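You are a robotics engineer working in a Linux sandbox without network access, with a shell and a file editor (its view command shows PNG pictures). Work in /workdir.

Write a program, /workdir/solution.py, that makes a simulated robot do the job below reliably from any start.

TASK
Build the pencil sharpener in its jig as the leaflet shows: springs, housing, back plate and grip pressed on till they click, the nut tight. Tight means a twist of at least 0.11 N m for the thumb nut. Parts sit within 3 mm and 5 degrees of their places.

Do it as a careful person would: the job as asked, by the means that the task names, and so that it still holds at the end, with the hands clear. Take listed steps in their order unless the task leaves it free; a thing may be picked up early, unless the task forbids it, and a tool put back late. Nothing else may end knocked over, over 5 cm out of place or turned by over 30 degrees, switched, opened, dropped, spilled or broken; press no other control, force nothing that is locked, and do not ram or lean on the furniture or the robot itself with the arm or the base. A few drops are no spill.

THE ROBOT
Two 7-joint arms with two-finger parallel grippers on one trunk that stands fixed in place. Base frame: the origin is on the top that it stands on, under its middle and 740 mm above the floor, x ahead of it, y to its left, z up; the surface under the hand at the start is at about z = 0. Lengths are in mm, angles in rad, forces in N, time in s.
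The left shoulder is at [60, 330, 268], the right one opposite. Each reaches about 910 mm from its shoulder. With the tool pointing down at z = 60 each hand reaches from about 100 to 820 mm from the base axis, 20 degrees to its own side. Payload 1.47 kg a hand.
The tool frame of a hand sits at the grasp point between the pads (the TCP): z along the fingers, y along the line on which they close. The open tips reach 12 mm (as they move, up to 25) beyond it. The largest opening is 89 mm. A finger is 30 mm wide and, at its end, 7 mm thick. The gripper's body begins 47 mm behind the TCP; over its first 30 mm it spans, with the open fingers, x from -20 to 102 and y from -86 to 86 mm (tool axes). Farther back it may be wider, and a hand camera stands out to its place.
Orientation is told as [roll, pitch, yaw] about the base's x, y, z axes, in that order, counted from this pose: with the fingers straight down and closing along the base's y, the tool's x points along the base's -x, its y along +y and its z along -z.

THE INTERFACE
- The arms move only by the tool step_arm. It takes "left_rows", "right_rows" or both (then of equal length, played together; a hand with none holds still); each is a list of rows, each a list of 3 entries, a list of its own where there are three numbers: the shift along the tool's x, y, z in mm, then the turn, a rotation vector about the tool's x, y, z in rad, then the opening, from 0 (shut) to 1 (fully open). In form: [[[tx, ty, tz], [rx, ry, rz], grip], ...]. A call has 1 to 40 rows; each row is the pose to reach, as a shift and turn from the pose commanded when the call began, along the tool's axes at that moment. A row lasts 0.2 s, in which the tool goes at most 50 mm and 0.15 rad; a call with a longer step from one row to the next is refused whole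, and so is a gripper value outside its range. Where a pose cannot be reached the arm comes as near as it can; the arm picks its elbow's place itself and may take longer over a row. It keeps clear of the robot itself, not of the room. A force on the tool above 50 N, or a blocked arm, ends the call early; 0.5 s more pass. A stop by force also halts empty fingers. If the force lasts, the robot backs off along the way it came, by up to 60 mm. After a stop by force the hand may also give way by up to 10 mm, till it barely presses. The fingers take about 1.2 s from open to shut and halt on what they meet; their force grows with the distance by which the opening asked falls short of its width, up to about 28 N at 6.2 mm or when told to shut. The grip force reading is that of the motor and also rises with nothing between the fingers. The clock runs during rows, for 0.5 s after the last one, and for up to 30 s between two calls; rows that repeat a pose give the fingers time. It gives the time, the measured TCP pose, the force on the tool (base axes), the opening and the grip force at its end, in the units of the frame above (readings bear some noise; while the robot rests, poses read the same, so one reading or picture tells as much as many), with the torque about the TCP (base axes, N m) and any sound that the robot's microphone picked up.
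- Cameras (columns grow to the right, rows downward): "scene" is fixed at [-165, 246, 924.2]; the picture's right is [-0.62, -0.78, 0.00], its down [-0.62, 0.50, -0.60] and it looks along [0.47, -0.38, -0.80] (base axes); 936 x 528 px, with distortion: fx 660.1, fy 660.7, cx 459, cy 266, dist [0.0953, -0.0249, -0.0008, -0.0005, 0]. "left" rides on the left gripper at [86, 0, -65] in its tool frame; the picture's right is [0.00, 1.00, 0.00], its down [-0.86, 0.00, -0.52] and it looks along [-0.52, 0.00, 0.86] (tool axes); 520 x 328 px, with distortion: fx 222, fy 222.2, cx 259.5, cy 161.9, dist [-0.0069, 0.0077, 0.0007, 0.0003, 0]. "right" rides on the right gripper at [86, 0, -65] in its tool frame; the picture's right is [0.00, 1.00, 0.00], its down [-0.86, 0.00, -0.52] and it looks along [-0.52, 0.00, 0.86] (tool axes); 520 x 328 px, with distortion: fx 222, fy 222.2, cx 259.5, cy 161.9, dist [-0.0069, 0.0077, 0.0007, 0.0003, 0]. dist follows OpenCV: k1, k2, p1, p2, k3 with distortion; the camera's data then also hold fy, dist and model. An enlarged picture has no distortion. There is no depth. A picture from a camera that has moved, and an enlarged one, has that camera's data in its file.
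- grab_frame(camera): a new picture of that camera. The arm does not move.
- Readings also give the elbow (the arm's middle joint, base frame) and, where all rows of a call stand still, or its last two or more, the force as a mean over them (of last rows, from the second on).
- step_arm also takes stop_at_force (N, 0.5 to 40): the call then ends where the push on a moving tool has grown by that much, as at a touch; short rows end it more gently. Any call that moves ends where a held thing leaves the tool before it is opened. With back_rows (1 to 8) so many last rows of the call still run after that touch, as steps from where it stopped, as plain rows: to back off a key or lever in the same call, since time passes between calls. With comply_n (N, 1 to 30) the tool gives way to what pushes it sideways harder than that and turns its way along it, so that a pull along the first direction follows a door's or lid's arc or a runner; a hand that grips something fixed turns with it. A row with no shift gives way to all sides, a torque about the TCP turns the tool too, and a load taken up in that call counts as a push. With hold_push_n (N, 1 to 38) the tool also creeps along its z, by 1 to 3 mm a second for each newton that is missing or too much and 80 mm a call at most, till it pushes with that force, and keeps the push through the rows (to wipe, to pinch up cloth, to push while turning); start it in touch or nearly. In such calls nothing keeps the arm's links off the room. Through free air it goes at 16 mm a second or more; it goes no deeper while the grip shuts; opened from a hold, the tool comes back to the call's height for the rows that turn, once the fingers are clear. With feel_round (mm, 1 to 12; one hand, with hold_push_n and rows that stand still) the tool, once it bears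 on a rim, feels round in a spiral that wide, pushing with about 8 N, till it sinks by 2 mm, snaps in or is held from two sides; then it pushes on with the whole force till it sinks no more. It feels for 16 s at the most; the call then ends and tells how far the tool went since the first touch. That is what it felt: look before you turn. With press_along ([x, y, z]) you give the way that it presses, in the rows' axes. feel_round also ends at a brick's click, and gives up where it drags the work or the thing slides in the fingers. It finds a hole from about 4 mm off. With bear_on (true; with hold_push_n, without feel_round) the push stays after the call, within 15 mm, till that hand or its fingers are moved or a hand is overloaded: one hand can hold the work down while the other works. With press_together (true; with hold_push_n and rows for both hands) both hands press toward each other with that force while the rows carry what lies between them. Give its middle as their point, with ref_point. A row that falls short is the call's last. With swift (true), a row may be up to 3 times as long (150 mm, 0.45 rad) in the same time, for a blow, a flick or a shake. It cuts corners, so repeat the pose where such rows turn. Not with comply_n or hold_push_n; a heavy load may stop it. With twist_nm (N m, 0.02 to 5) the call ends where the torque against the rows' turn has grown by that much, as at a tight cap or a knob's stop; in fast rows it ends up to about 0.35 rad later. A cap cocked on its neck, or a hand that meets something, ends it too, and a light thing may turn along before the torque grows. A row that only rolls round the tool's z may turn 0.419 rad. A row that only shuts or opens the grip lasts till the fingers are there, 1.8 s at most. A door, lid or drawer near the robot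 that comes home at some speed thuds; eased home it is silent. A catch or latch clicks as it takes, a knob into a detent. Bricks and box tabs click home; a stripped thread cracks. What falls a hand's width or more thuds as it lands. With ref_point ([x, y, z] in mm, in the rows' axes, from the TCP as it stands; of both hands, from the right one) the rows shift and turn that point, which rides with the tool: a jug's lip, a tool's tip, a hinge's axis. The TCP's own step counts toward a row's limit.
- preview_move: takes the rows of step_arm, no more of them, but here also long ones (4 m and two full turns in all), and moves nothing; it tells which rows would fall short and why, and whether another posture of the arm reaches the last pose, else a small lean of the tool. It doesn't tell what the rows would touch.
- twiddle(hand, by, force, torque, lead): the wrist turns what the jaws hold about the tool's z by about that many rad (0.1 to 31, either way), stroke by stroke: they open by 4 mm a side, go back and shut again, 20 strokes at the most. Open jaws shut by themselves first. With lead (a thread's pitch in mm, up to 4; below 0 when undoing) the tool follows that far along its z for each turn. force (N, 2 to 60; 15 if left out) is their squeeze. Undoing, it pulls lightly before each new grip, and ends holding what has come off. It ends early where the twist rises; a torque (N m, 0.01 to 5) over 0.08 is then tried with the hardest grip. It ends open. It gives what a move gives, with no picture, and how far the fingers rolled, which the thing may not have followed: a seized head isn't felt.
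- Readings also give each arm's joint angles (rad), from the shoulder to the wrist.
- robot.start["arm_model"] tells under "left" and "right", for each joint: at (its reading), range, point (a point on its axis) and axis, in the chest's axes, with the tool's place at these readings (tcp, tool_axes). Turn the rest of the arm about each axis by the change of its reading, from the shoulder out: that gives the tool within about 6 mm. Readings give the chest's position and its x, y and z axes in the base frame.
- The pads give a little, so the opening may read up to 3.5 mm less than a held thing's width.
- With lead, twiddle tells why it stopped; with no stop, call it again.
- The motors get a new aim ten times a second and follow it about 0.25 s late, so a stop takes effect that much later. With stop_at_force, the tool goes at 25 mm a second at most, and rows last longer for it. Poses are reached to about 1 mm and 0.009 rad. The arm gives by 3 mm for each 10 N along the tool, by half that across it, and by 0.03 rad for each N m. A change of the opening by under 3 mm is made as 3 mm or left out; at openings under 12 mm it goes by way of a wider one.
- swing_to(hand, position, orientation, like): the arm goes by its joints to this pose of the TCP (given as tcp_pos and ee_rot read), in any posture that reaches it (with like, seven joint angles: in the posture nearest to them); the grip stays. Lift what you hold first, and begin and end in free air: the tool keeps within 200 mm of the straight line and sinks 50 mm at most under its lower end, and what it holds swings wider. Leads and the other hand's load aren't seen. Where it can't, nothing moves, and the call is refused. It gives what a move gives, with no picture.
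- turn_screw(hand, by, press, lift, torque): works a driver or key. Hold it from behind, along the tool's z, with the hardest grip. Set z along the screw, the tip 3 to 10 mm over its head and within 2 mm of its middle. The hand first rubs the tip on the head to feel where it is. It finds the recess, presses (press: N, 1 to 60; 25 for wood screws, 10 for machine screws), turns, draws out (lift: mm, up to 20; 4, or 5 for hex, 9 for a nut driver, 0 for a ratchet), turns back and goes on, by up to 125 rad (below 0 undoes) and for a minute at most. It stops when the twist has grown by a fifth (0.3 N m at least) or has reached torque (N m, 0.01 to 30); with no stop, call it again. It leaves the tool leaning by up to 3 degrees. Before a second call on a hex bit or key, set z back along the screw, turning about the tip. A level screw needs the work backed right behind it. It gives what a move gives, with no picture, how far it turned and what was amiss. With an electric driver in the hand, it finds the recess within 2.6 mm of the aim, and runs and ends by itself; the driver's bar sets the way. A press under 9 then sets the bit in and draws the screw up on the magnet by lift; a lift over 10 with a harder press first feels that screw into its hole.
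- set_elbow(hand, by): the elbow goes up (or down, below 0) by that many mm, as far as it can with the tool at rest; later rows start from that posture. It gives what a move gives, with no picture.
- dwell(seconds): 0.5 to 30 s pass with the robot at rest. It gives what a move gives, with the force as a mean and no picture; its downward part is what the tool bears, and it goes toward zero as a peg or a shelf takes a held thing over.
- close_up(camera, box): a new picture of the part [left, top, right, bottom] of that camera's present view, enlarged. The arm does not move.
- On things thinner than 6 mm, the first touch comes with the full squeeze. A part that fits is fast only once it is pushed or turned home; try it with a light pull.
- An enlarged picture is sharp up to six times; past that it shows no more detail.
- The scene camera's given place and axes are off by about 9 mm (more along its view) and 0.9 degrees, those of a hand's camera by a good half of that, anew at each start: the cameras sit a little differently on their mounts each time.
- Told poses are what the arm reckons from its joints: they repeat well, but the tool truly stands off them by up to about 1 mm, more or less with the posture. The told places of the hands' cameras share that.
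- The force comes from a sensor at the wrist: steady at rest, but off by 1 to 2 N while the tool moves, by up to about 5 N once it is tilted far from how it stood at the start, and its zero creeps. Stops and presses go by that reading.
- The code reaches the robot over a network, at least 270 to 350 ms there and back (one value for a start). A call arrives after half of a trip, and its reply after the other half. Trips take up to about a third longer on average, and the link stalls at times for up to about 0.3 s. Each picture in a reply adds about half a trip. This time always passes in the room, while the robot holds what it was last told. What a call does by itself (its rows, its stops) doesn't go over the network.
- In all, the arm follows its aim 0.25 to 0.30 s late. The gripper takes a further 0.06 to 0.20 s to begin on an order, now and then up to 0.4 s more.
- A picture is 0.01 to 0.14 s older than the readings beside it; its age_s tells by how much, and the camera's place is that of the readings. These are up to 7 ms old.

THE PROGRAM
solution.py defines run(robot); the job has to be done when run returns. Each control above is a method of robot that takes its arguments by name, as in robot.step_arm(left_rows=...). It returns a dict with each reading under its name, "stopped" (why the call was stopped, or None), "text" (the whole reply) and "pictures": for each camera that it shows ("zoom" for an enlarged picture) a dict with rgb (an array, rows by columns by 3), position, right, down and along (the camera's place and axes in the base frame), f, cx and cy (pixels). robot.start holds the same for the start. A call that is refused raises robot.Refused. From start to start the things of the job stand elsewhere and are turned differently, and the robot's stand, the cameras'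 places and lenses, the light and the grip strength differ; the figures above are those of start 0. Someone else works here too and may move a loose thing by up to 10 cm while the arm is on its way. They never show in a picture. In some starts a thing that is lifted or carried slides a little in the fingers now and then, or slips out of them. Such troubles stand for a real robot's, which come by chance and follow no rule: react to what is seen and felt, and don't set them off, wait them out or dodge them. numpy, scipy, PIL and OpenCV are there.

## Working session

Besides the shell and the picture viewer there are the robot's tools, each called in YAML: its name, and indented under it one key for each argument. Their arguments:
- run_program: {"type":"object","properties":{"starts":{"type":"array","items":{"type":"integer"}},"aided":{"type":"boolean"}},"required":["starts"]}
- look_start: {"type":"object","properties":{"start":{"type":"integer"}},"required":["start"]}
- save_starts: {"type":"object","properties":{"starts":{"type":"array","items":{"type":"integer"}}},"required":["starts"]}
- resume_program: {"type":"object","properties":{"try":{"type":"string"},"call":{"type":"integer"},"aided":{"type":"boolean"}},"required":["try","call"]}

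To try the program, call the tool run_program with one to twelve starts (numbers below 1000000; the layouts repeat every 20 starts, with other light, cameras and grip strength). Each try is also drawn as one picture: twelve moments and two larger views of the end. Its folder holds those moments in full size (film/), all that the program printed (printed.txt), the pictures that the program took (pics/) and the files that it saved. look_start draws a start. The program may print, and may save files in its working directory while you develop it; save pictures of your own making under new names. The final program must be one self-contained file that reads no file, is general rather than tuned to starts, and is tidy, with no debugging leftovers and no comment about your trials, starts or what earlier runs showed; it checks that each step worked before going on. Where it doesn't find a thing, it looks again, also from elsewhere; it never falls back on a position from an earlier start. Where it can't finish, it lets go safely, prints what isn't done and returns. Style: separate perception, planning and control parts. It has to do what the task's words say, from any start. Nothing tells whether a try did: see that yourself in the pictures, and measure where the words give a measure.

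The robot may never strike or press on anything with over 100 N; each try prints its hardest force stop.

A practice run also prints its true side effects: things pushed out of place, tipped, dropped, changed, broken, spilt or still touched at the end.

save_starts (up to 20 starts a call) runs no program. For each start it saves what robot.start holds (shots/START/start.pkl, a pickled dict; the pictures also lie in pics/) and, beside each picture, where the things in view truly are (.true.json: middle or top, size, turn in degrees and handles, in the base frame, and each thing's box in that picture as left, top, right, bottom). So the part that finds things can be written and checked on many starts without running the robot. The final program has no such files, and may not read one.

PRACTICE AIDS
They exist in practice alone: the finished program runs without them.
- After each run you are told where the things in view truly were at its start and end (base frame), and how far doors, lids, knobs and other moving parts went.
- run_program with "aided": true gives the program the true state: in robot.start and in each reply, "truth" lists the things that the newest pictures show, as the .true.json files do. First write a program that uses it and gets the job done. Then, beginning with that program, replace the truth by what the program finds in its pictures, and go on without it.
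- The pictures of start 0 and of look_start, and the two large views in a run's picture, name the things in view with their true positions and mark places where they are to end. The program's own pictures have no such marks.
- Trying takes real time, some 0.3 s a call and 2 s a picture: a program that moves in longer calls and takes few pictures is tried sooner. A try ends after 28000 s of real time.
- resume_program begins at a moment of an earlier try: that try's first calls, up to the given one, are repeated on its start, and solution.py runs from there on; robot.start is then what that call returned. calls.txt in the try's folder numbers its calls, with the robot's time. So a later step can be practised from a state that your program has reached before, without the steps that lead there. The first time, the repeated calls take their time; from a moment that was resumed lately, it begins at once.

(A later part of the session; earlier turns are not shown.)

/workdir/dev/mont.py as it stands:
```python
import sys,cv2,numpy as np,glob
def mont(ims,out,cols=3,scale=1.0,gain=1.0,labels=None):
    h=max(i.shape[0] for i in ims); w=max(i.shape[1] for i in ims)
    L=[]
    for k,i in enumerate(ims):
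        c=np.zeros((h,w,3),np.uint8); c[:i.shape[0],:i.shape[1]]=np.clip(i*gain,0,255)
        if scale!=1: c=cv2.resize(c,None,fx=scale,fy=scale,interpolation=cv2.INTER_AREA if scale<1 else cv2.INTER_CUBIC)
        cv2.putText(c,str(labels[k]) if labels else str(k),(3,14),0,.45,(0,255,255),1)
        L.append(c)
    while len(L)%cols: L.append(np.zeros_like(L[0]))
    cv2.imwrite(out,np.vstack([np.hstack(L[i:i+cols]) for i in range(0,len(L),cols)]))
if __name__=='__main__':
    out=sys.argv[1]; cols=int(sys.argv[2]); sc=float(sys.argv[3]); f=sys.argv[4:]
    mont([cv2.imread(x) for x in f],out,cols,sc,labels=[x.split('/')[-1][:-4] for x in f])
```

resume_program:
  try: "021_start0"
  call: 345
  aided: true

```text
start 0: the program ran to its end; ended at 608 s after 58 calls; force stops 0; side effects: none; picture: runs/022_start0/film.png
truly, at the start (base frame, mm): chuck middle [200.0, -7.0, 23.0], turned -58.0 degrees; front plate middle [379.0, 164.0, 29.0], turned -106.0 degrees; bush middle [273.0, -282.0, 7.0], turned -95.0 degrees; spindle middle [336.0, -254.0, 44.0], turned -87.0 degrees; fluted roller middle [338.0, -306.0, 26.0], turned -87.0 degrees; ring gear middle [260.0, -343.0, 4.0], turned -83.0 degrees; clear drawer middle [203.0, 78.0, 27.0], turned -80.0 degrees; collar middle [144.0, -174.0, 4.0], turned -107.0 degrees; crank middle [219.0, -442.0, 12.0], turned -128.0 degrees; feed spring middle [341.0, -351.0, 27.0], turned -87.0 degrees; feed spring middle [343.0, -396.0, 27.0], turned -87.0 degrees; housing middle [225.0, 265.0, 26.0], turned -102.0 degrees; back plate middle [314.0, 9.0, 6.0], turned -16.0 degrees; crank grip middle [378.0, -509.0, 13.0], turned -99.0 degrees; leaflet middle [540.0, -252.0, 133.0], turned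 -76.0 degrees; pegged block middle [339.0, -321.0, 12.0], turned -87.0 degrees
truly, at the end (base frame, mm): chuck middle [305.0, -120.0, 33.0], turned -90.0 degrees; front plate middle [270.0, -120.0, 52.0], turned -90.0 degrees; spindle middle [292.0, -119.0, 77.0], turned 171.0 degrees; fluted roller middle [285.0, -118.0, 64.0], turned -163.0 degrees; ring gear middle [296.0, -119.0, 75.0], turned 135.0 degrees; clear drawer middle [242.0, -120.0, 50.0], turned -90.0 degrees; collar middle [296.0, -120.0, 95.0], turned -120.0 degrees; crank middle [273.0, -116.0, 109.0], turned 171.0 degrees; housing middle [270.0, -120.0, 57.0], turned -90.0 degrees; back plate middle [270.0, -120.0, 86.0], turned -91.0 degrees; thumb nut middle [127.0, -483.0, 7.0], turned -94.0 degrees; crank grip middle [378.0, -509.0, 13.0], turned -99.0 degrees; pegged block middle [338.0, -321.0, 12.0], turned -87.0 degrees; leaflet middle [540.0, -252.0, 133.0], turned -76.0 degrees
109.0], 171.0, 9)]
   base crank [-1.00 0.51 0.00 | -0.000 -0.000 -0.043] 0.37 634 top 
   base spindle [0.60 -0.90 0.02 | -0.002 -0.005 -0.189] 0.57 172 top [-0.218  0.745]
== saved crank call 371 t 561.5
None
thumb nut look [0.25 0.21 -0.15 | 0.000 -0.000 0.000] 0.76 [('[0.14 0.18 -0.27 | -0.000 -0.000 1.833]', 0.87), ('[4.29 3.50 -0.13 | -0.000 0.000 1.833]', 0.26)]
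 at grasp [-0.66 -0.15 22.77 | 0.000 0.002 -0.000] z 52.90 F [-0.7  0.6  0.3] w 37.9
 shut z 53.00 F [-0.6  0.6  0.3] w 0.0 in hand [0.82 -0.04 -22.88 | -0.001 -0.001 -0.001] 0.52
 lifted z 83.40 F [-0.6  0.7 -0.1] w 0.0
 halt 15 held change [0.11 -1.73 0.02 | 0.001 0.002 -0.000] 0.05 286
   jig [-0.00 -0.01 -0.45 | 0.000 -0.000 -0.002] 0.48 2664
   base spindle [0.65 -0.89 0.03 | -0.015 0.009 -0.517] 0.61 40 top [-1.542  0.031]
   arrive 1 [-0.06 -0.22 -0.21 | -0.004 0.002 0.000]
   lower: above seat [-0.06 0.06 4.89 | -0.004 0.002 0.000] z 165.60 F [-0.6  0.8  0.1] w 0.0
== saved nut on tip call 391 t 590.9
      [('spindle', [292.0, -119.0, 77.0], 171.0), ('crank', [273.0, -116.0, 109.0], 171.0), ('thumb nut', [127.0, -483.0, 7.0], -94.0)]
   # 393 twiddle the jaws are shut, and hold nothing {'fingers rolled': 0.0, 'strokes': 0}
 z 165.60 F [-0.5  0.8  0.1] w 0.0 593.9
      [('spindle', [292.0, -119.0, 77.0], 171.0), ('crank', [273.0, -116.0, 109.0], 171.0), ('thumb nut', [127.0, -483.0, 7.0], -94.0)]
   # 395 twiddle the jaws are shut, and hold nothing {'fingers rolled': 0.0, 'strokes': 0}
 z 165.60 F [-0.5  0.7  0.2] w 0.0 596.9
      [('spindle', [292.0, -119.0, 77.0], 171.0), ('crank', [273.0, -116.0, 109.0], 171.0), ('thumb nut', [127.0, -483.0, 7.0], -94.0)]
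   # 397 twiddle the jaws are shut, and hold nothing {'fingers rolled': 0.0, 'strokes': 0}
 z 165.60 F [-0.6  0.7  0.1] w 0.0 599.9
      [('spindle', [292.0, -119.0, 77.0], 171.0), ('crank', [273.0, -116.0, 109.0], 171.0), ('thumb nut', [127.0, -483.0, 7.0], -94.0)]
   # 399 twiddle the jaws are shut, and hold nothing {'fingers rolled': 0.0, 'strokes': 0}
 z 165.60 F [-0.6  0.7  0.3] w 0.0 602.9
      [('spindle', [292.0, -119.0, 77.0], 171.0), ('crank', [273.0, -116.0, 109.0], 171.0), ('thumb nut', [127.0, -483.0, 7.0], -94.0)]
   # 401 twiddle the jaws are shut, and hold nothing {'fingers rolled': 0.0, 'strokes': 0}
 z 165.60 F [-0.5  0.7  0.3] w 0.0 605.9
      [('spindle', [292.0, -119.0, 77.0], 171.0), ('crank', [273.0, -116.0, 109.0], 171.0), ('thumb nut', [127.0, -483.0, 7.0], -94.0)]
== saved twiddled call 403 t 607.9
```

```bash
cd /workdir; grep -v -e 'step_arm stopped' -e ' lifted' -e 'at grasp' runs/022_start0/printed.txt | sed 's/0\.000/0/g; s/-0 /0 /g' | cut -c1-170 | head -12; cd runs/022_start0; python3 ../../dev/mont.py ../../pics/m.png 3 1 $(ls o*crank_halt* | tail -1) o005* $(ls o*crank_placed* | head -1)
```

```text
crank look [-0.20 0.11 -0.42 | 0 0 -0.002] 0.71 [('[0.07 0.09 -0.23 | 0 0 -0.002]', 0.79), ('[11.89 0.00 0.72 | 0 0 0.009]', 0.39)]
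 shut z 26.80 F [-0.6  0.7  0.1] w 18.1 in hand [-0.23 -0.08 0.04 | 0.001 -0.002 0.001] 0.67
 halt 23 held change [-0.18 -0.02 -0.32 | -0.001 0.001 -0] 0.67 461
   jig [0.16 -0.23 0.32 | 0 0 0.002] 0.55 2827
   base spindle [0.44 -0.70 0.02 | -0.002 -0.007 -0.443] 0.69 340 top [-0.028  0.433]
   arrive 1 [-0.19 0.09 -0.28 | 0.002 -0.002 0.002]
   lower: above seat [-0.19 0.09 -0.68 | 0.002 -0.002 0.003] z 127.00 F [-0.8  0.8  0.8] w 18.1
   turned 0.4425132179192586 z 127.30 F [-0.4  0.9  0.2] w 18.1 [-0.11 -0.09  0.01]
      [('spindle', [293.0, -119.0, 77.0], 171.0), ('crank', [274.0, -120.0, 112.0], 180.0)]
 placed [-1.08 0.51 -0.15 | -0.003 -0.002 -0.128] 0.49 632 [('spindle', [292.0, -119.0, 77.0], 171.0, 1), ('crank', [273.0, -116.0, 109.0], 171.0, 9)]
   base crank [-1.00 0.51 0.00 | 0 0 -0.043] 0.37 634 top 
   base spindle [0.60 -0.90 0.02 | -0.002 -0.005 -0.189] 0.57 172 top [-0.218  0.745]
```

View /workdir/pics/m.png

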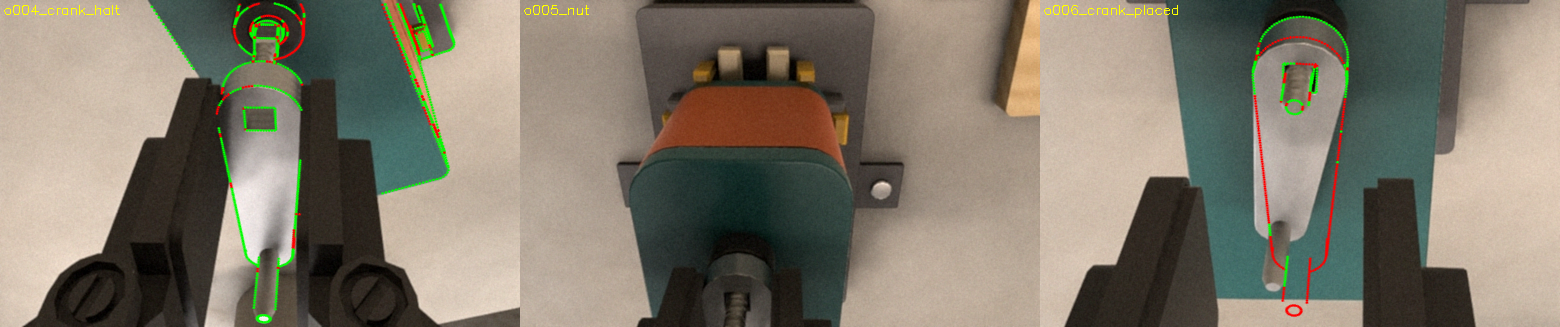

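```bash
cd /workdir; ls; wc -l src/* dev/*
```

```text
dev
pics
runs
shots
solution.py
src
start0
   80 src/00_head.py
  180 src/10_shape.py
  238 src/15_parts.py
  144 src/20_view.py
   77 src/30_fit.py
   98 src/35_search.py
   64 src/40_plan.py
  110 src/50_control.py
    1 dev/X8r.npy
   51 dev/ba.py
    3 dev/build.sh
   26 dev/d_cal.py
   13 dev/d_common.py
  137 dev/d_mech.py
   30 dev/d_run.py
   22 dev/d_survey.py
   18 dev/lay.py
   86 dev/models_par.py
   14 dev/mont.py
    4 dev/off.py
   24 dev/ortho.py
   13 dev/prof.py
    5 dev/t1.py
   14 dev/t2.py
   13 dev/t3.py
   15 dev/t4.py
   34 dev/x0.py
  159 dev/x1.py
 1673 total
```

```bash
cd /workdir; cat src/00_head.py src/10_shape.py src/15_parts.py
```

```text
"""Builds the pencil sharpener in its jig, step by step as the leaflet shows.

Sections: geometry, part models, perception, planning, control, the job.
Lengths are in mm, angles in rad, forces in N.  Poses are 4x4 matrices.
A hand's frame has its origin at the TCP, z towards the wrist and x away from the camera.
The jig's frame has its origin under the spindle, on the table, and x towards the chuck's tabs.
"""
from dataclasses import dataclass
from functools import cached_property

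import cv2
import numpy as np
from scipy.spatial.transform import Rotation

# =============================================================================
# Geometry
# =============================================================================

def rigid(rotation=np.eye(3), position=(0, 0, 0)):
    pose = np.eye(4)
    pose[:3, :3], pose[:3, 3] = rotation, position
    return pose


def flat(x=0.0, y=0.0, z=0.0, yaw=0.0):
    """Pose of an upright thing."""
    c, s = np.cos(yaw), np.sin(yaw)
    return rigid([[c, -s, 0], [s, c, 0], [0, 0, 1]], (x, y, z))


def leaning(lean):
    """A turn about y that tips z towards -x."""
    return from_vector([0, 0, 0, 0, -lean, 0])


def inverse(pose):
    return rigid(pose[:3, :3].T, -pose[:3, :3].T @ pose[:3, 3])


def apply(pose, points):
    return np.asarray(points, float) @ pose[:3, :3].T + pose[:3, 3]


def from_vector(vector):
    """Pose from a shift and a rotation vector."""
    return rigid(Rotation.from_rotvec(vector[3:]).as_matrix(), vector[:3])


def to_vector(pose):
    return np.r_[pose[:3, 3], Rotation.from_matrix(pose[:3, :3]).as_rotvec()]


def shifted(pose, dx=0.0, dy=0.0, dz=0.0):
    return flat(dx, dy, dz) @ pose


def yaw_of(pose):
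    return float(np.arctan2(-pose[0, 1], pose[1, 1]))


def between(a, b, share):
    return a @ from_vector(share * to_vector(inverse(a) @ b))


def tilt_of(pose):
    return float(np.arccos(min(1.0, abs(pose[2, 2]))))


def wrap(angle, period=2 * np.pi):
    return (angle + period / 2) % period - period / 2


def unit(vectors):
    return vectors / np.maximum(np.linalg.norm(vectors, axis=-1, keepdims=True), 1e-9)


def cross2(a, b):
    return a[..., 0] * b[..., 1] - a[..., 1] * b[..., 0]


# =============================================================================
# Part models
# =============================================================================

@dataclass
class Prism:
    """An upright solid between two heights; its first loop is the outline, the others are holes."""
    loops: list
    low: float
    high: float
    colour: str = ""
    clear: bool = False

    def __post_init__(self):
        self.starts = np.vstack(self.loops)
        self.runs = np.vstack([np.roll(loop, -1, 0) - loop for loop in self.loops])
        self.corner_min, self.corner_max = self.starts.min(0), self.starts.max(0)

    def covers(self, xy):
        rise = xy[:, None, 1] - self.starts[:, 1]
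        spans = (rise >= 0) != (rise - self.runs[:, 1] >= 0)
        left = cross2(self.runs, xy[:, None] - self.starts) * self.runs[:, 1] > 0
        return (spans & left).sum(1) % 2 == 1

    def blocks(self, points, eye):
        """Which of the sight lines from the points to the eye pass through this solid."""
        rays = eye - points
        slope = np.where(np.abs(rays[:, 2]) < 1e-6, 1e-6, rays[:, 2])
        t = np.sort(np.c_[self.low - points[:, 2], self.high - points[:, 2]] / slope[:, None], axis=1).clip(0, 1)
        a, b = points[:, :2] + t[:, :1] * rays[:, :2], points[:, :2] + t[:, 1:] * rays[:, :2]
        near = np.flatnonzero((t[:, 1] > t[:, 0]) & (np.maximum(a, b) > self.corner_min).all(1)
                              & (np.minimum(a, b) < self.corner_max).all(1))
        hit = np.zeros(len(points), bool)
        if len(near):
            a, step = a[near], (b - a)[near, None]
            gap = self.starts - a[:, None]
            det = cross2(step, self.runs) + 1e-12
            s, u = cross2(gap, self.runs) / det, cross2(gap, step) / det
            hit[near] = ((s > 0) & (s < 1) & (u >= 0) & (u < 1)).any(1) | self.covers(a)
        return hit


class Shape:
    """A rigid thing: solids that hide and collide, and points on the edges that a camera can see.

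    An edge point has a tangent and an outward direction.  With a radius it lies inside a rounded
    edge or on a cylinder's axis, and what is seen is the silhouette at that distance from it.
    """

    def __init__(self, spacing=1.0):
        self.spacing = spacing
        self.prisms = []
        self.rows = []
        self._edges = None

    @property
    def edges(self):
        if self._edges is None:
            table = np.vstack(self.rows)
            self._edges = table[:, :3], table[:, 3:6], table[:, 6:9], table[:, 9], table[:, 10]
        return self._edges

    def count(self, length, least=2):
        return max(least, int(round(length / self.spacing)))

    def add(self, points, tangents, outward, radius=0.0, weight=1.0):
        n = len(points)
        self.rows.append(np.c_[points, np.broadcast_to(tangents, (n, 3)), np.broadcast_to(outward, (n, 3)),
                               np.full(n, radius), np.full(n, weight)])
        self._edges = None

    def line(self, a, b, outward, radius=0.0, weight=1.0):
        a, b = np.array(a, float), np.array(b, float)
        n = self.count(np.linalg.norm(b - a))
        self.add(a + np.outer((np.arange(n) + 0.5) / n, b - a), unit(b - a), outward, radius, weight)

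    def arc(self, x, y, z, r, start=0.0, sweep=2 * np.pi, side=1, radius=0.0, weight=1.0):
        n = self.count(r * sweep, int(sweep * 4))
        angle = start + sweep * (np.arange(n) + 0.5) / n
        c, s, zero = np.cos(angle), np.sin(angle), np.zeros(n)
        self.add(np.c_[x + r * c, y + r * s, zero + z], np.c_[-s, c, zero], np.c_[side * c, side * s, zero + 0.5],
                 radius, weight)

    def flanks(self, x, y, r, low, high, weight=1.0):
        """The two silhouettes of an upright cylinder."""
        for a, b in ((low, high), (high, low)):
            self.line((x, y, a), (x, y, b), (0, 0, 0), r, weight)

    def rim(self, x0, x1, y0, y1, z, corners=(0, 0), side=1, radius=0.0, weight=1.0):
        """A level rectangle; corners are the radii at its low-x and high-x ends."""
        back, front = corners
        self.line((x0 + back, y0, z), (x1 - front, y0, z), (0, -side, 0.5), radius, weight)
        self.line((x0 + back, y1, z), (x1 - front, y1, z), (0, side, 0.5), radius, weight)
        self.line((x0, y0 + back, z), (x0, y1 - back, z), (-side, 0, 0.5), radius, weight)
        self.line((x1, y0 + front, z), (x1, y1 - front, z), (side, 0, 0.5), radius, weight)
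        for x, y, r, start in corner_arcs(x0, x1, y0, y1, corners):
            if r > 1:
                self.arc(x, y, z, r, start, np.pi / 2, side, radius, weight)

    def uprights(self, x0, x1, y0, y1, low, high, corners=(0, 0), weight=1.0):
        for x, y, r, start in corner_arcs(x0, x1, y0, y1, corners):
            middle = start + np.pi / 4
            self.line((x, y, low), (x, y, high), (np.cos(middle), np.sin(middle), 0), r, weight)

    def solid(self, outline, low, high, colour, holes=(), clear=False):
        self.prisms.append(Prism([outline, *holes], low, high, colour, clear))

    def box(self, x0, x1, y0, y1, low, high, colour, corners=(0, 0), holes=(), bevel=0.0, weight=1.0, foot=0.5):
        """A block; its top edges may be rounded by the bevel, and its foot line counts less."""
        y0, y1 = sorted((y0, y1))
        self.solid(rectangle(x0, x1, y0, y1, corners), low, high - 0.6 * bevel, colour, holes)
        inner = tuple(max(0.0, r - bevel) for r in corners)
        self.rim(x0 + bevel, x1 - bevel, y0 + bevel, y1 - bevel, high - bevel, inner, 1, bevel, weight)
        if foot:
            self.rim(x0, x1, y0, y1, low + 0.5 * bevel, corners, weight=weight * foot)
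        self.uprights(x0, x1, y0, y1, low + bevel, high - bevel, corners, weight)

    def guide(self, x0, x1, y0, y1, low, high, colour, inset, taper):
        """A block whose top is chamfered."""
        y0, y1 = sorted((y0, y1))
        self.box(x0, x1, y0, y1, low, high - taper, colour)
        self.solid(rectangle(x0 + inset, x1 - inset, y0 + inset, y1 - inset), high - taper, high, colour)
        self.rim(x0 + inset, x1 - inset, y0 + inset, y1 - inset, high, weight=0.5)

    def cylinder(self, x, y, r, low, high, colour, bore=0.0, bevel=0.0, weight=1.0, foot=0.5):
        self.solid(circle(x, y, r), low, high - 0.6 * bevel, colour, [circle(x, y, bore)] if bore else ())
        self.flanks(x, y, r, low + bevel, high - bevel, weight)
        self.arc(x, y, high - bevel, r - bevel, radius=bevel, weight=weight)
        if foot:
            self.arc(x, y, low + bevel, r, weight=weight * foot)
        if bore:
            self.arc(x, y, high - bevel, bore, side=-1, weight=weight)

    def pin(self, x, y, r, low, high, colour, tip, taper=2.0, weight=1.0):
        """A rod whose end tapers to the tip radius."""
        self.solid(circle(x, y, r), low, high - taper, colour)
        self.solid(circle(x, y, tip), high - taper, high, colour)
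        self.flanks(x, y, r, low + 1, high - taper, weight)
        self.arc(x, y, high, tip, weight=weight)

    def teeth(self, count, root, tip, z, phase=0.0, weight=1.0):
        """The outline of a gear's teeth, inner ones if the tip radius is the smaller."""
        side = np.sign(tip - root)
        for middle in phase + np.arange(count) * 2 * np.pi / count:
            angles = middle + np.array([-0.7, -0.3, -0.13, 0.13, 0.3]) * 2 * np.pi / count
            corners = np.c_[np.cos(angles), np.sin(angles)] * np.c_[[root, root, tip, tip, root]]
            for a, b in zip(corners, corners[1:]):
                self.line((*a, z), (*b, z), (*(side * unit(b - a)[::-1] * [1, -1]), 0.5), weight=weight)


def joined(bodies):
    """One shape made of several upright ones, given as (shape, pose)."""
    whole = Shape()
    for shape, pose in bodies:
        pose = flat(*pose[:3, 3], yaw_of(pose))
        turn, (x, y, z) = pose[:3, :3].T, pose[:3, 3]
        points, tangents, outward, radius, weight = shape.edges
        whole.rows.append(np.c_[apply(pose, points), tangents @ turn, outward @ turn, radius, weight])
        whole.prisms += [Prism([loop @ turn[:2, :2] + (x, y) for loop in p.loops], p.low + z, p.high + z, p.colour, p.clear)
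                         for p in shape.prisms]
    return whole


def corner_arcs(x0, x1, y0, y1, corners):
    back, front = corners
    return [(x1 - front, y1 - front, front, 0.0), (x0 + back, y1 - back, back, np.pi / 2),
            (x0 + back, y0 + back, back, np.pi), (x1 - front, y0 + front, front, 1.5 * np.pi)]


def rectangle(x0, x1, y0, y1, corners=(0, 0)):
    return np.array([(x + r * np.cos(start + a), y + r * np.sin(start + a))
                     for x, y, r, start in corner_arcs(x0, x1, y0, y1, corners)
                     for a in np.linspace(0, np.pi / 2, 7 if r > 0 else 1)])


def circle(x, y, r):
    angle = np.linspace(0, 2 * np.pi, 16 if r < 6 else 32, endpoint=False)
    return np.c_[x + r * np.cos(angle), y + r * np.sin(angle)]


BODY = (-82, 30, -29, 29)
BODY_CORNERS = (4.4, 13.5)
RODS = [(16.5, 16.5), (-16.5, -16.5)]
POSTS = [(-16.5, 16.5), (16.5, -16.5)]
ROLLER_ORBIT, CRANK_LENGTH = 10.5, 46.0


def jig_shape():
    shape = Shape(1.2)
    shape.box(-96, 54, -45, 45, 0, 10, "dark", corners=(4, 4), bevel=0.9)
    shape.box(-85.5, -29.5, -34, 34, 10, 22.5, "grey")
    shape.guide(-29.5, -23.5, -20, 20, 10, 15.5, "grey", 1.0, 1.5)
    for side in (1, -1):
        shape.box(-38, -14, side * 45, side * 67, 0, 3, "dark")
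        shape.guide(6, 22, side * 23.5, side * 35.5, 10, 22.5, "grey", 1.0, 1.5)
        shape.guide(23.5, 29.5, side * 16, side * 22, 10, 15.5, "grey", 1.0, 1.5)
        for x0, x1, y0, y1 in ((-78, -66, 29.5, 35.5), (6, 18, 29.5, 35.5), (-88.5, -82.5, 12, 24), (30.5, 34.5, 16, 22)):
            shape.guide(x0, x1, side * y0, side * y1, 10, 28, "brass", 1.0, 2.0)
    return shape


def block_shape():
    shape = Shape(1.5)
    shape.box(-100, 100, -25, 25, 0, 12, "wood", corners=(4.4, 4.4), bevel=0.5)
    return shape


def chuck_shape():
    shape = Shape(1.0)
    shape.box(-23, 23, -23, 23, 0, 12, "brass", corners=(7.5, 7.5), bevel=0.7, holes=[circle(0, 0, 5.5)])
    shape.arc(0, 0, 11.5, 5.5, side=-1)
    for side, (x, y) in zip((1, -1), RODS):
        shape.pin(x, y, 2.5, 12, 46, "steel", 1.5)
        shape.box(23, 40, side * 5, side * 13, 0, 10, "cream", bevel=1, weight=0.5)
    return shape


def front_plate_shape():
    shape = Shape(1.0)
    window, bores = (-75.5, -32.5, -23.5, 23.5), [(0, 0, 4.55)] + [(x, y, 3.1) for x, y in RODS]
    shape.box(*BODY, 0, 8, "teal", BODY_CORNERS, [rectangle(*window)] + [circle(*bore) for bore in bores], bevel=0.5)
    for z in (0, 8):
        shape.rim(*window, z, side=-1)
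        for x, y, r in bores:
            shape.arc(x, y, z, r, side=-1)
    shape.cylinder(0, 0, 11, 8, 12.5, "teal", bore=8.4)
    for x, y in POSTS:
        shape.cylinder(x, y, 4, 8, 48, "teal")
        shape.pin(x, y, 2, 48, 58, "teal", 1.2)
    for lip in ((-21, 9, 24, 25.6), (-21, 9, -25.6, -24), (25, 26.6, -9, 9), (-78.6, -77, -9, 9)):
        shape.box(*lip, 8, 12, "teal", bevel=0.6, weight=0.4)
    return shape


def spring_shape():
    shape = Shape(0.5)
    shape.cylinder(0, 0, 5.25, 0, 20, "steel", weight=0.3)
    shape.cylinder(0, 0, 5.4, 20, 29, "black", bevel=0.4)
    return shape


def drawer_shape():
    shape = Shape(1.0)
    shape.box(-21, 21, -23, 23, 0, 54, "clear")
    shape.prisms[0].clear = True
    shape.solid(rectangle(12.6, 16.7, -19.7, 19.7), 54, 54.1, "red")
    shape.rim(12.6, 16.7, -19.7, 19.7, 54.1, weight=2)
    return shape


def sleeve_shape(radius, height, bore, colour):
    shape = Shape(0.5)
    shape.cylinder(0, 0, radius, 0, height, colour, bore=bore, bevel=0.4)
    return shape


def spindle_shape():
    shape = Shape(0.5)
    shape.cylinder(0, 0, 3.5, 2, 10, "steel")
    shape.cylinder(0, 0, 8, 10, 15, "steel")
    shape.box(6.5, 14.8, -4.5, 4.5, 10.5, 14.3, "steel")
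    shape.pin(ROLLER_ORBIT, 0, 2, 14.3, 40, "steel", 1.2)
    shape.cylinder(0, 0, 4, 15, 65, "steel")
    shape.box(-2.8, 2.8, -2.8, 2.8, 65, 71, "steel", weight=2, foot=1)
    shape.pin(0, 0, 2.5, 72, 84, "steel", 1.5, taper=1)
    return shape


def roller_shape():
    shape = Shape(0.5)
    shape.cylinder(0, 0, 6, 0, 22, "steel", weight=0.4)
    shape.solid(circle(0, 0, 5), 22, 28, "brass", [circle(0, 0, 2.3)])
    shape.arc(0, 0, 28, 2.3, side=-1, weight=3)
    return shape


def ring_gear_shape():
    shape = Shape(0.8)
    shape.solid(circle(0, 0, 21), 0, 8, "cream", [circle(0, 0, 15.5)])
    shape.flanks(0, 0, 21, 0, 8)
    for z, weight in ((0, 0.5), (8, 1.0)):
        shape.arc(0, 0, z, 21, weight=weight)
    for x, y in POSTS:
        shape.cylinder(x, y, 4.7, 0, 8, "cream", bore=2.4, weight=2)
    return shape


def housing_shape():
    shape = Shape(1.5)
    inside, corners = (-79, 27, -26, 26), (1.4, 10.5)
    shape.box(*BODY, 0, 52, "red", BODY_CORNERS, [rectangle(*inside, corners)])
    for z in (0, 52):
        shape.rim(*inside, z, corners, side=-1)
    return shape


def back_plate_shape():
    shape = Shape(1.2)
    shape.box(*BODY, 3, 11, "teal", BODY_CORNERS, [circle(0, 0, 4.6)], bevel=0.6)
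    shape.arc(0, 0, 11, 4.6, side=-1, weight=2)
    return shape


def crank_shape():
    shape = Shape(0.6)
    taper = np.arcsin((9 - 6) / CRANK_LENGTH)
    ends = [(0, 9, -np.pi / 2 - taper, np.pi + 2 * taper), (-CRANK_LENGTH, 6, np.pi / 2 + taper, np.pi - 2 * taper)]
    outline = [(x + r * np.cos(a), r * np.sin(a)) for x, r, start, sweep in ends for a in start + np.linspace(0, sweep, 12)]
    shape.solid(np.array(outline), 0, 8, "steel", [rectangle(-3.2, 3.2, -3.2, 3.2)])
    for z in (0, 8):
        for x, r, start, sweep in ends:
            shape.arc(x, 0, z, r, start, sweep)
        shape.line((*outline[11], z), (*outline[12], z), (0, 1, 0.5))
        shape.line((*outline[23], z), (*outline[0], z), (0, -1, 0.5))
    for x, r, _, _ in ends:
        shape.flanks(x, 0, r, 0, 8)
    shape.rim(-3.2, 3.2, -3.2, 3.2, 8, side=-1)
    shape.pin(-CRANK_LENGTH, 0, 2.5, 8, 24, "steel", 1.5)
    return shape


def grip_shape():
    shape = Shape(0.5)
    shape.cylinder(0, 0, 7.6, 0, 16.7, "cream", foot=1)
    for r, high in ((8.6, 20), (6.5, 25)):
        shape.solid(circle(0, 0, r), 19, high, "cream")
        shape.arc(0, 0, high, r)
    return shape


def nut_shape():
    shape = Shape(0.6)
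    shape.cylinder(0, 0, 12, 4, 13, "brass", weight=0.5)
    shape.arc(0, 0, 13, 2.8, side=-1, weight=3)
    return shape


@dataclass
class Grasp:
    """Where the fingers take a part: the middle between the pads, the height of the tips and the hand's heading."""
    x: float
    tip: float
    yaw: float
    width: float
    aside: float = 0.0

    def hand(self):
        """The hand's pose in the part's frame; aside puts the part that far towards the camera's edge of the pads."""
        return flat(self.x, 0, 0, self.yaw) @ flat(self.aside, 0, self.tip + finger_reach(self.width))


def grasps(x, tip, width, yaw=0.0, ways=2, aside=0.0):
    return [Grasp(x, tip, yaw + i * 2 * np.pi / ways, width, aside) for i in range(ways)]


@dataclass(eq=False)
class Part:
    """A thing on the table, and for the sharpener's parts how it is taken and fitted.

    seat: its place in the jig's frame.  base: the part that it has to line up with.
    turns: in how many ways it looks the same when turned.  halts: heights above the seat at which it is lined up.
    """
    name: str
    shape: Shape
    seat: np.ndarray = None
    base: "Part" = None
    grasps: list = ()
    turns: int = 1
    halts: tuple = ()
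    clicks: bool = False


ROUND = 24
JIG = Part("jig", jig_shape(), flat())
BLOCK = Part("pegged block", block_shape(), turns=2)
CHUCK = Part("chuck", chuck_shape(), flat(0, 0, 10), JIG, grasps(-11.75, 3, 46), 1, (21,))
FRONT = Part("front plate", front_plate_shape(), flat(0, 0, 22.5), JIG, grasps(-20, 2, 58), 1, (38,))
SPRINGS = [Part(f"spring {i + 1}", spring_shape(), flat(x, y, 30.5), CHUCK, grasps(0, 20, 10.8, -np.pi / 4), ROUND, (30,), True)
           for i, (x, y) in enumerate(RODS)]
BUSH = Part("bush", sleeve_shape(8, 14, 4.05, "brass"), flat(0, 0, 30.5), FRONT, grasps(0, 6.5, 16, np.pi / 4, aside=12.7), ROUND, (48, 8))
DRAWER = Part("drawer", drawer_shape(), flat(-54, 0, 22.5), FRONT, grasps(0, 32, 46), 1, (16,))
SPINDLE = Part("spindle", spindle_shape(), flat(0, 0, 34.5, np.pi), BUSH, grasps(0, 46, 8), 1, (14,))
ROLLER = Part("roller", roller_shape(), flat(-ROLLER_ORBIT, 0, 49.5), SPINDLE, grasps(0, 20, 12), ROUND, (29,))
RING = Part("ring gear", ring_gear_shape(), flat(0, 0, 70.5), FRONT, grasps(0, 2, 42, -np.pi / 4), 2, (14,))
HOUSING = Part("housing", housing_shape(), flat(0, 0, 30.5), FRONT, grasps(-26, 36, 58), 1, (56, 8), True)
BACK = Part("back plate", back_plate_shape(), flat(0, 0, 79.5), HOUSING, grasps(-22, 4.5, 58), 1, (41, 7), True)
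COLLAR = Part("collar", sleeve_shape(9, 8, 4.85, "black"), flat(0, 0, 90.5), SPINDLE, grasps(0, 2, 18, ways=8), ROUND, (32,))
CRANK = Part("crank", crank_shape(), flat(0, 0, 99.5), SPINDLE, grasps(-8, 2, 18), 1, (23,))
GRIP = Part("grip", grip_shape(), flat(-CRANK_LENGTH, 0, 107.5), CRANK, grasps(0, 10, 17, ways=8), ROUND, (20,), True)
NUT = Part("thumb nut", nut_shape(), flat(0, 0, 107.5), SPINDLE, grasps(0, 5, 24, ways=8), ROUND, (15,))
STEPS = [CHUCK, FRONT, *SPRINGS, BUSH, DRAWER, SPINDLE, ROLLER, RING, HOUSING, BACK, COLLAR, CRANK, GRIP, NUT]
PEGS = {SPINDLE: flat(-70, 0, 2), ROLLER: flat(-15, 0, 12), SPRINGS[0]: flat(30, 0, 12), SPRINGS[1]: flat(75, 0, 12)}

FULL_OPENING = 88.8
TOOL_AXES = np.array([-1.0, 1.0, -1.0])


def finger_reach(opening):
    """How far the tips lie beyond the TCP; the fingers swing on links."""
    return float(np.sqrt(55 ** 2 - (opening / 2 - 8.93) ** 2) - 30.04)


def hand_boxes(opening):
    """The hand as boxes (x0, x1, y0, y1, z0) in its own frame, each reaching up to the wrist."""
    tip, gap = -finger_reach(opening), opening / 2
    finger = [(-16, 16, gap, gap + 7, tip), (-8, 8, gap + 7, gap + 14, tip + 8), (-18, 18, gap, gap + 30, tip + 41),
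              (-20, 20, gap, gap + 42, tip + 55)]
    return finger + [(x0, x1, -y1, -y0, z) for x0, x1, y0, y1, z in finger] + [(-102, 38, -38, 38, 47)]


def fingers_shape(opening):
    """What the fingers hide from the hand's own camera."""
    shape = Shape()
    for x0, x1, y0, y1, z in hand_boxes(opening)[:-1]:
        shape.solid(rectangle(x0, x1, y0, y1), z, 100, "black")
    return shape
```

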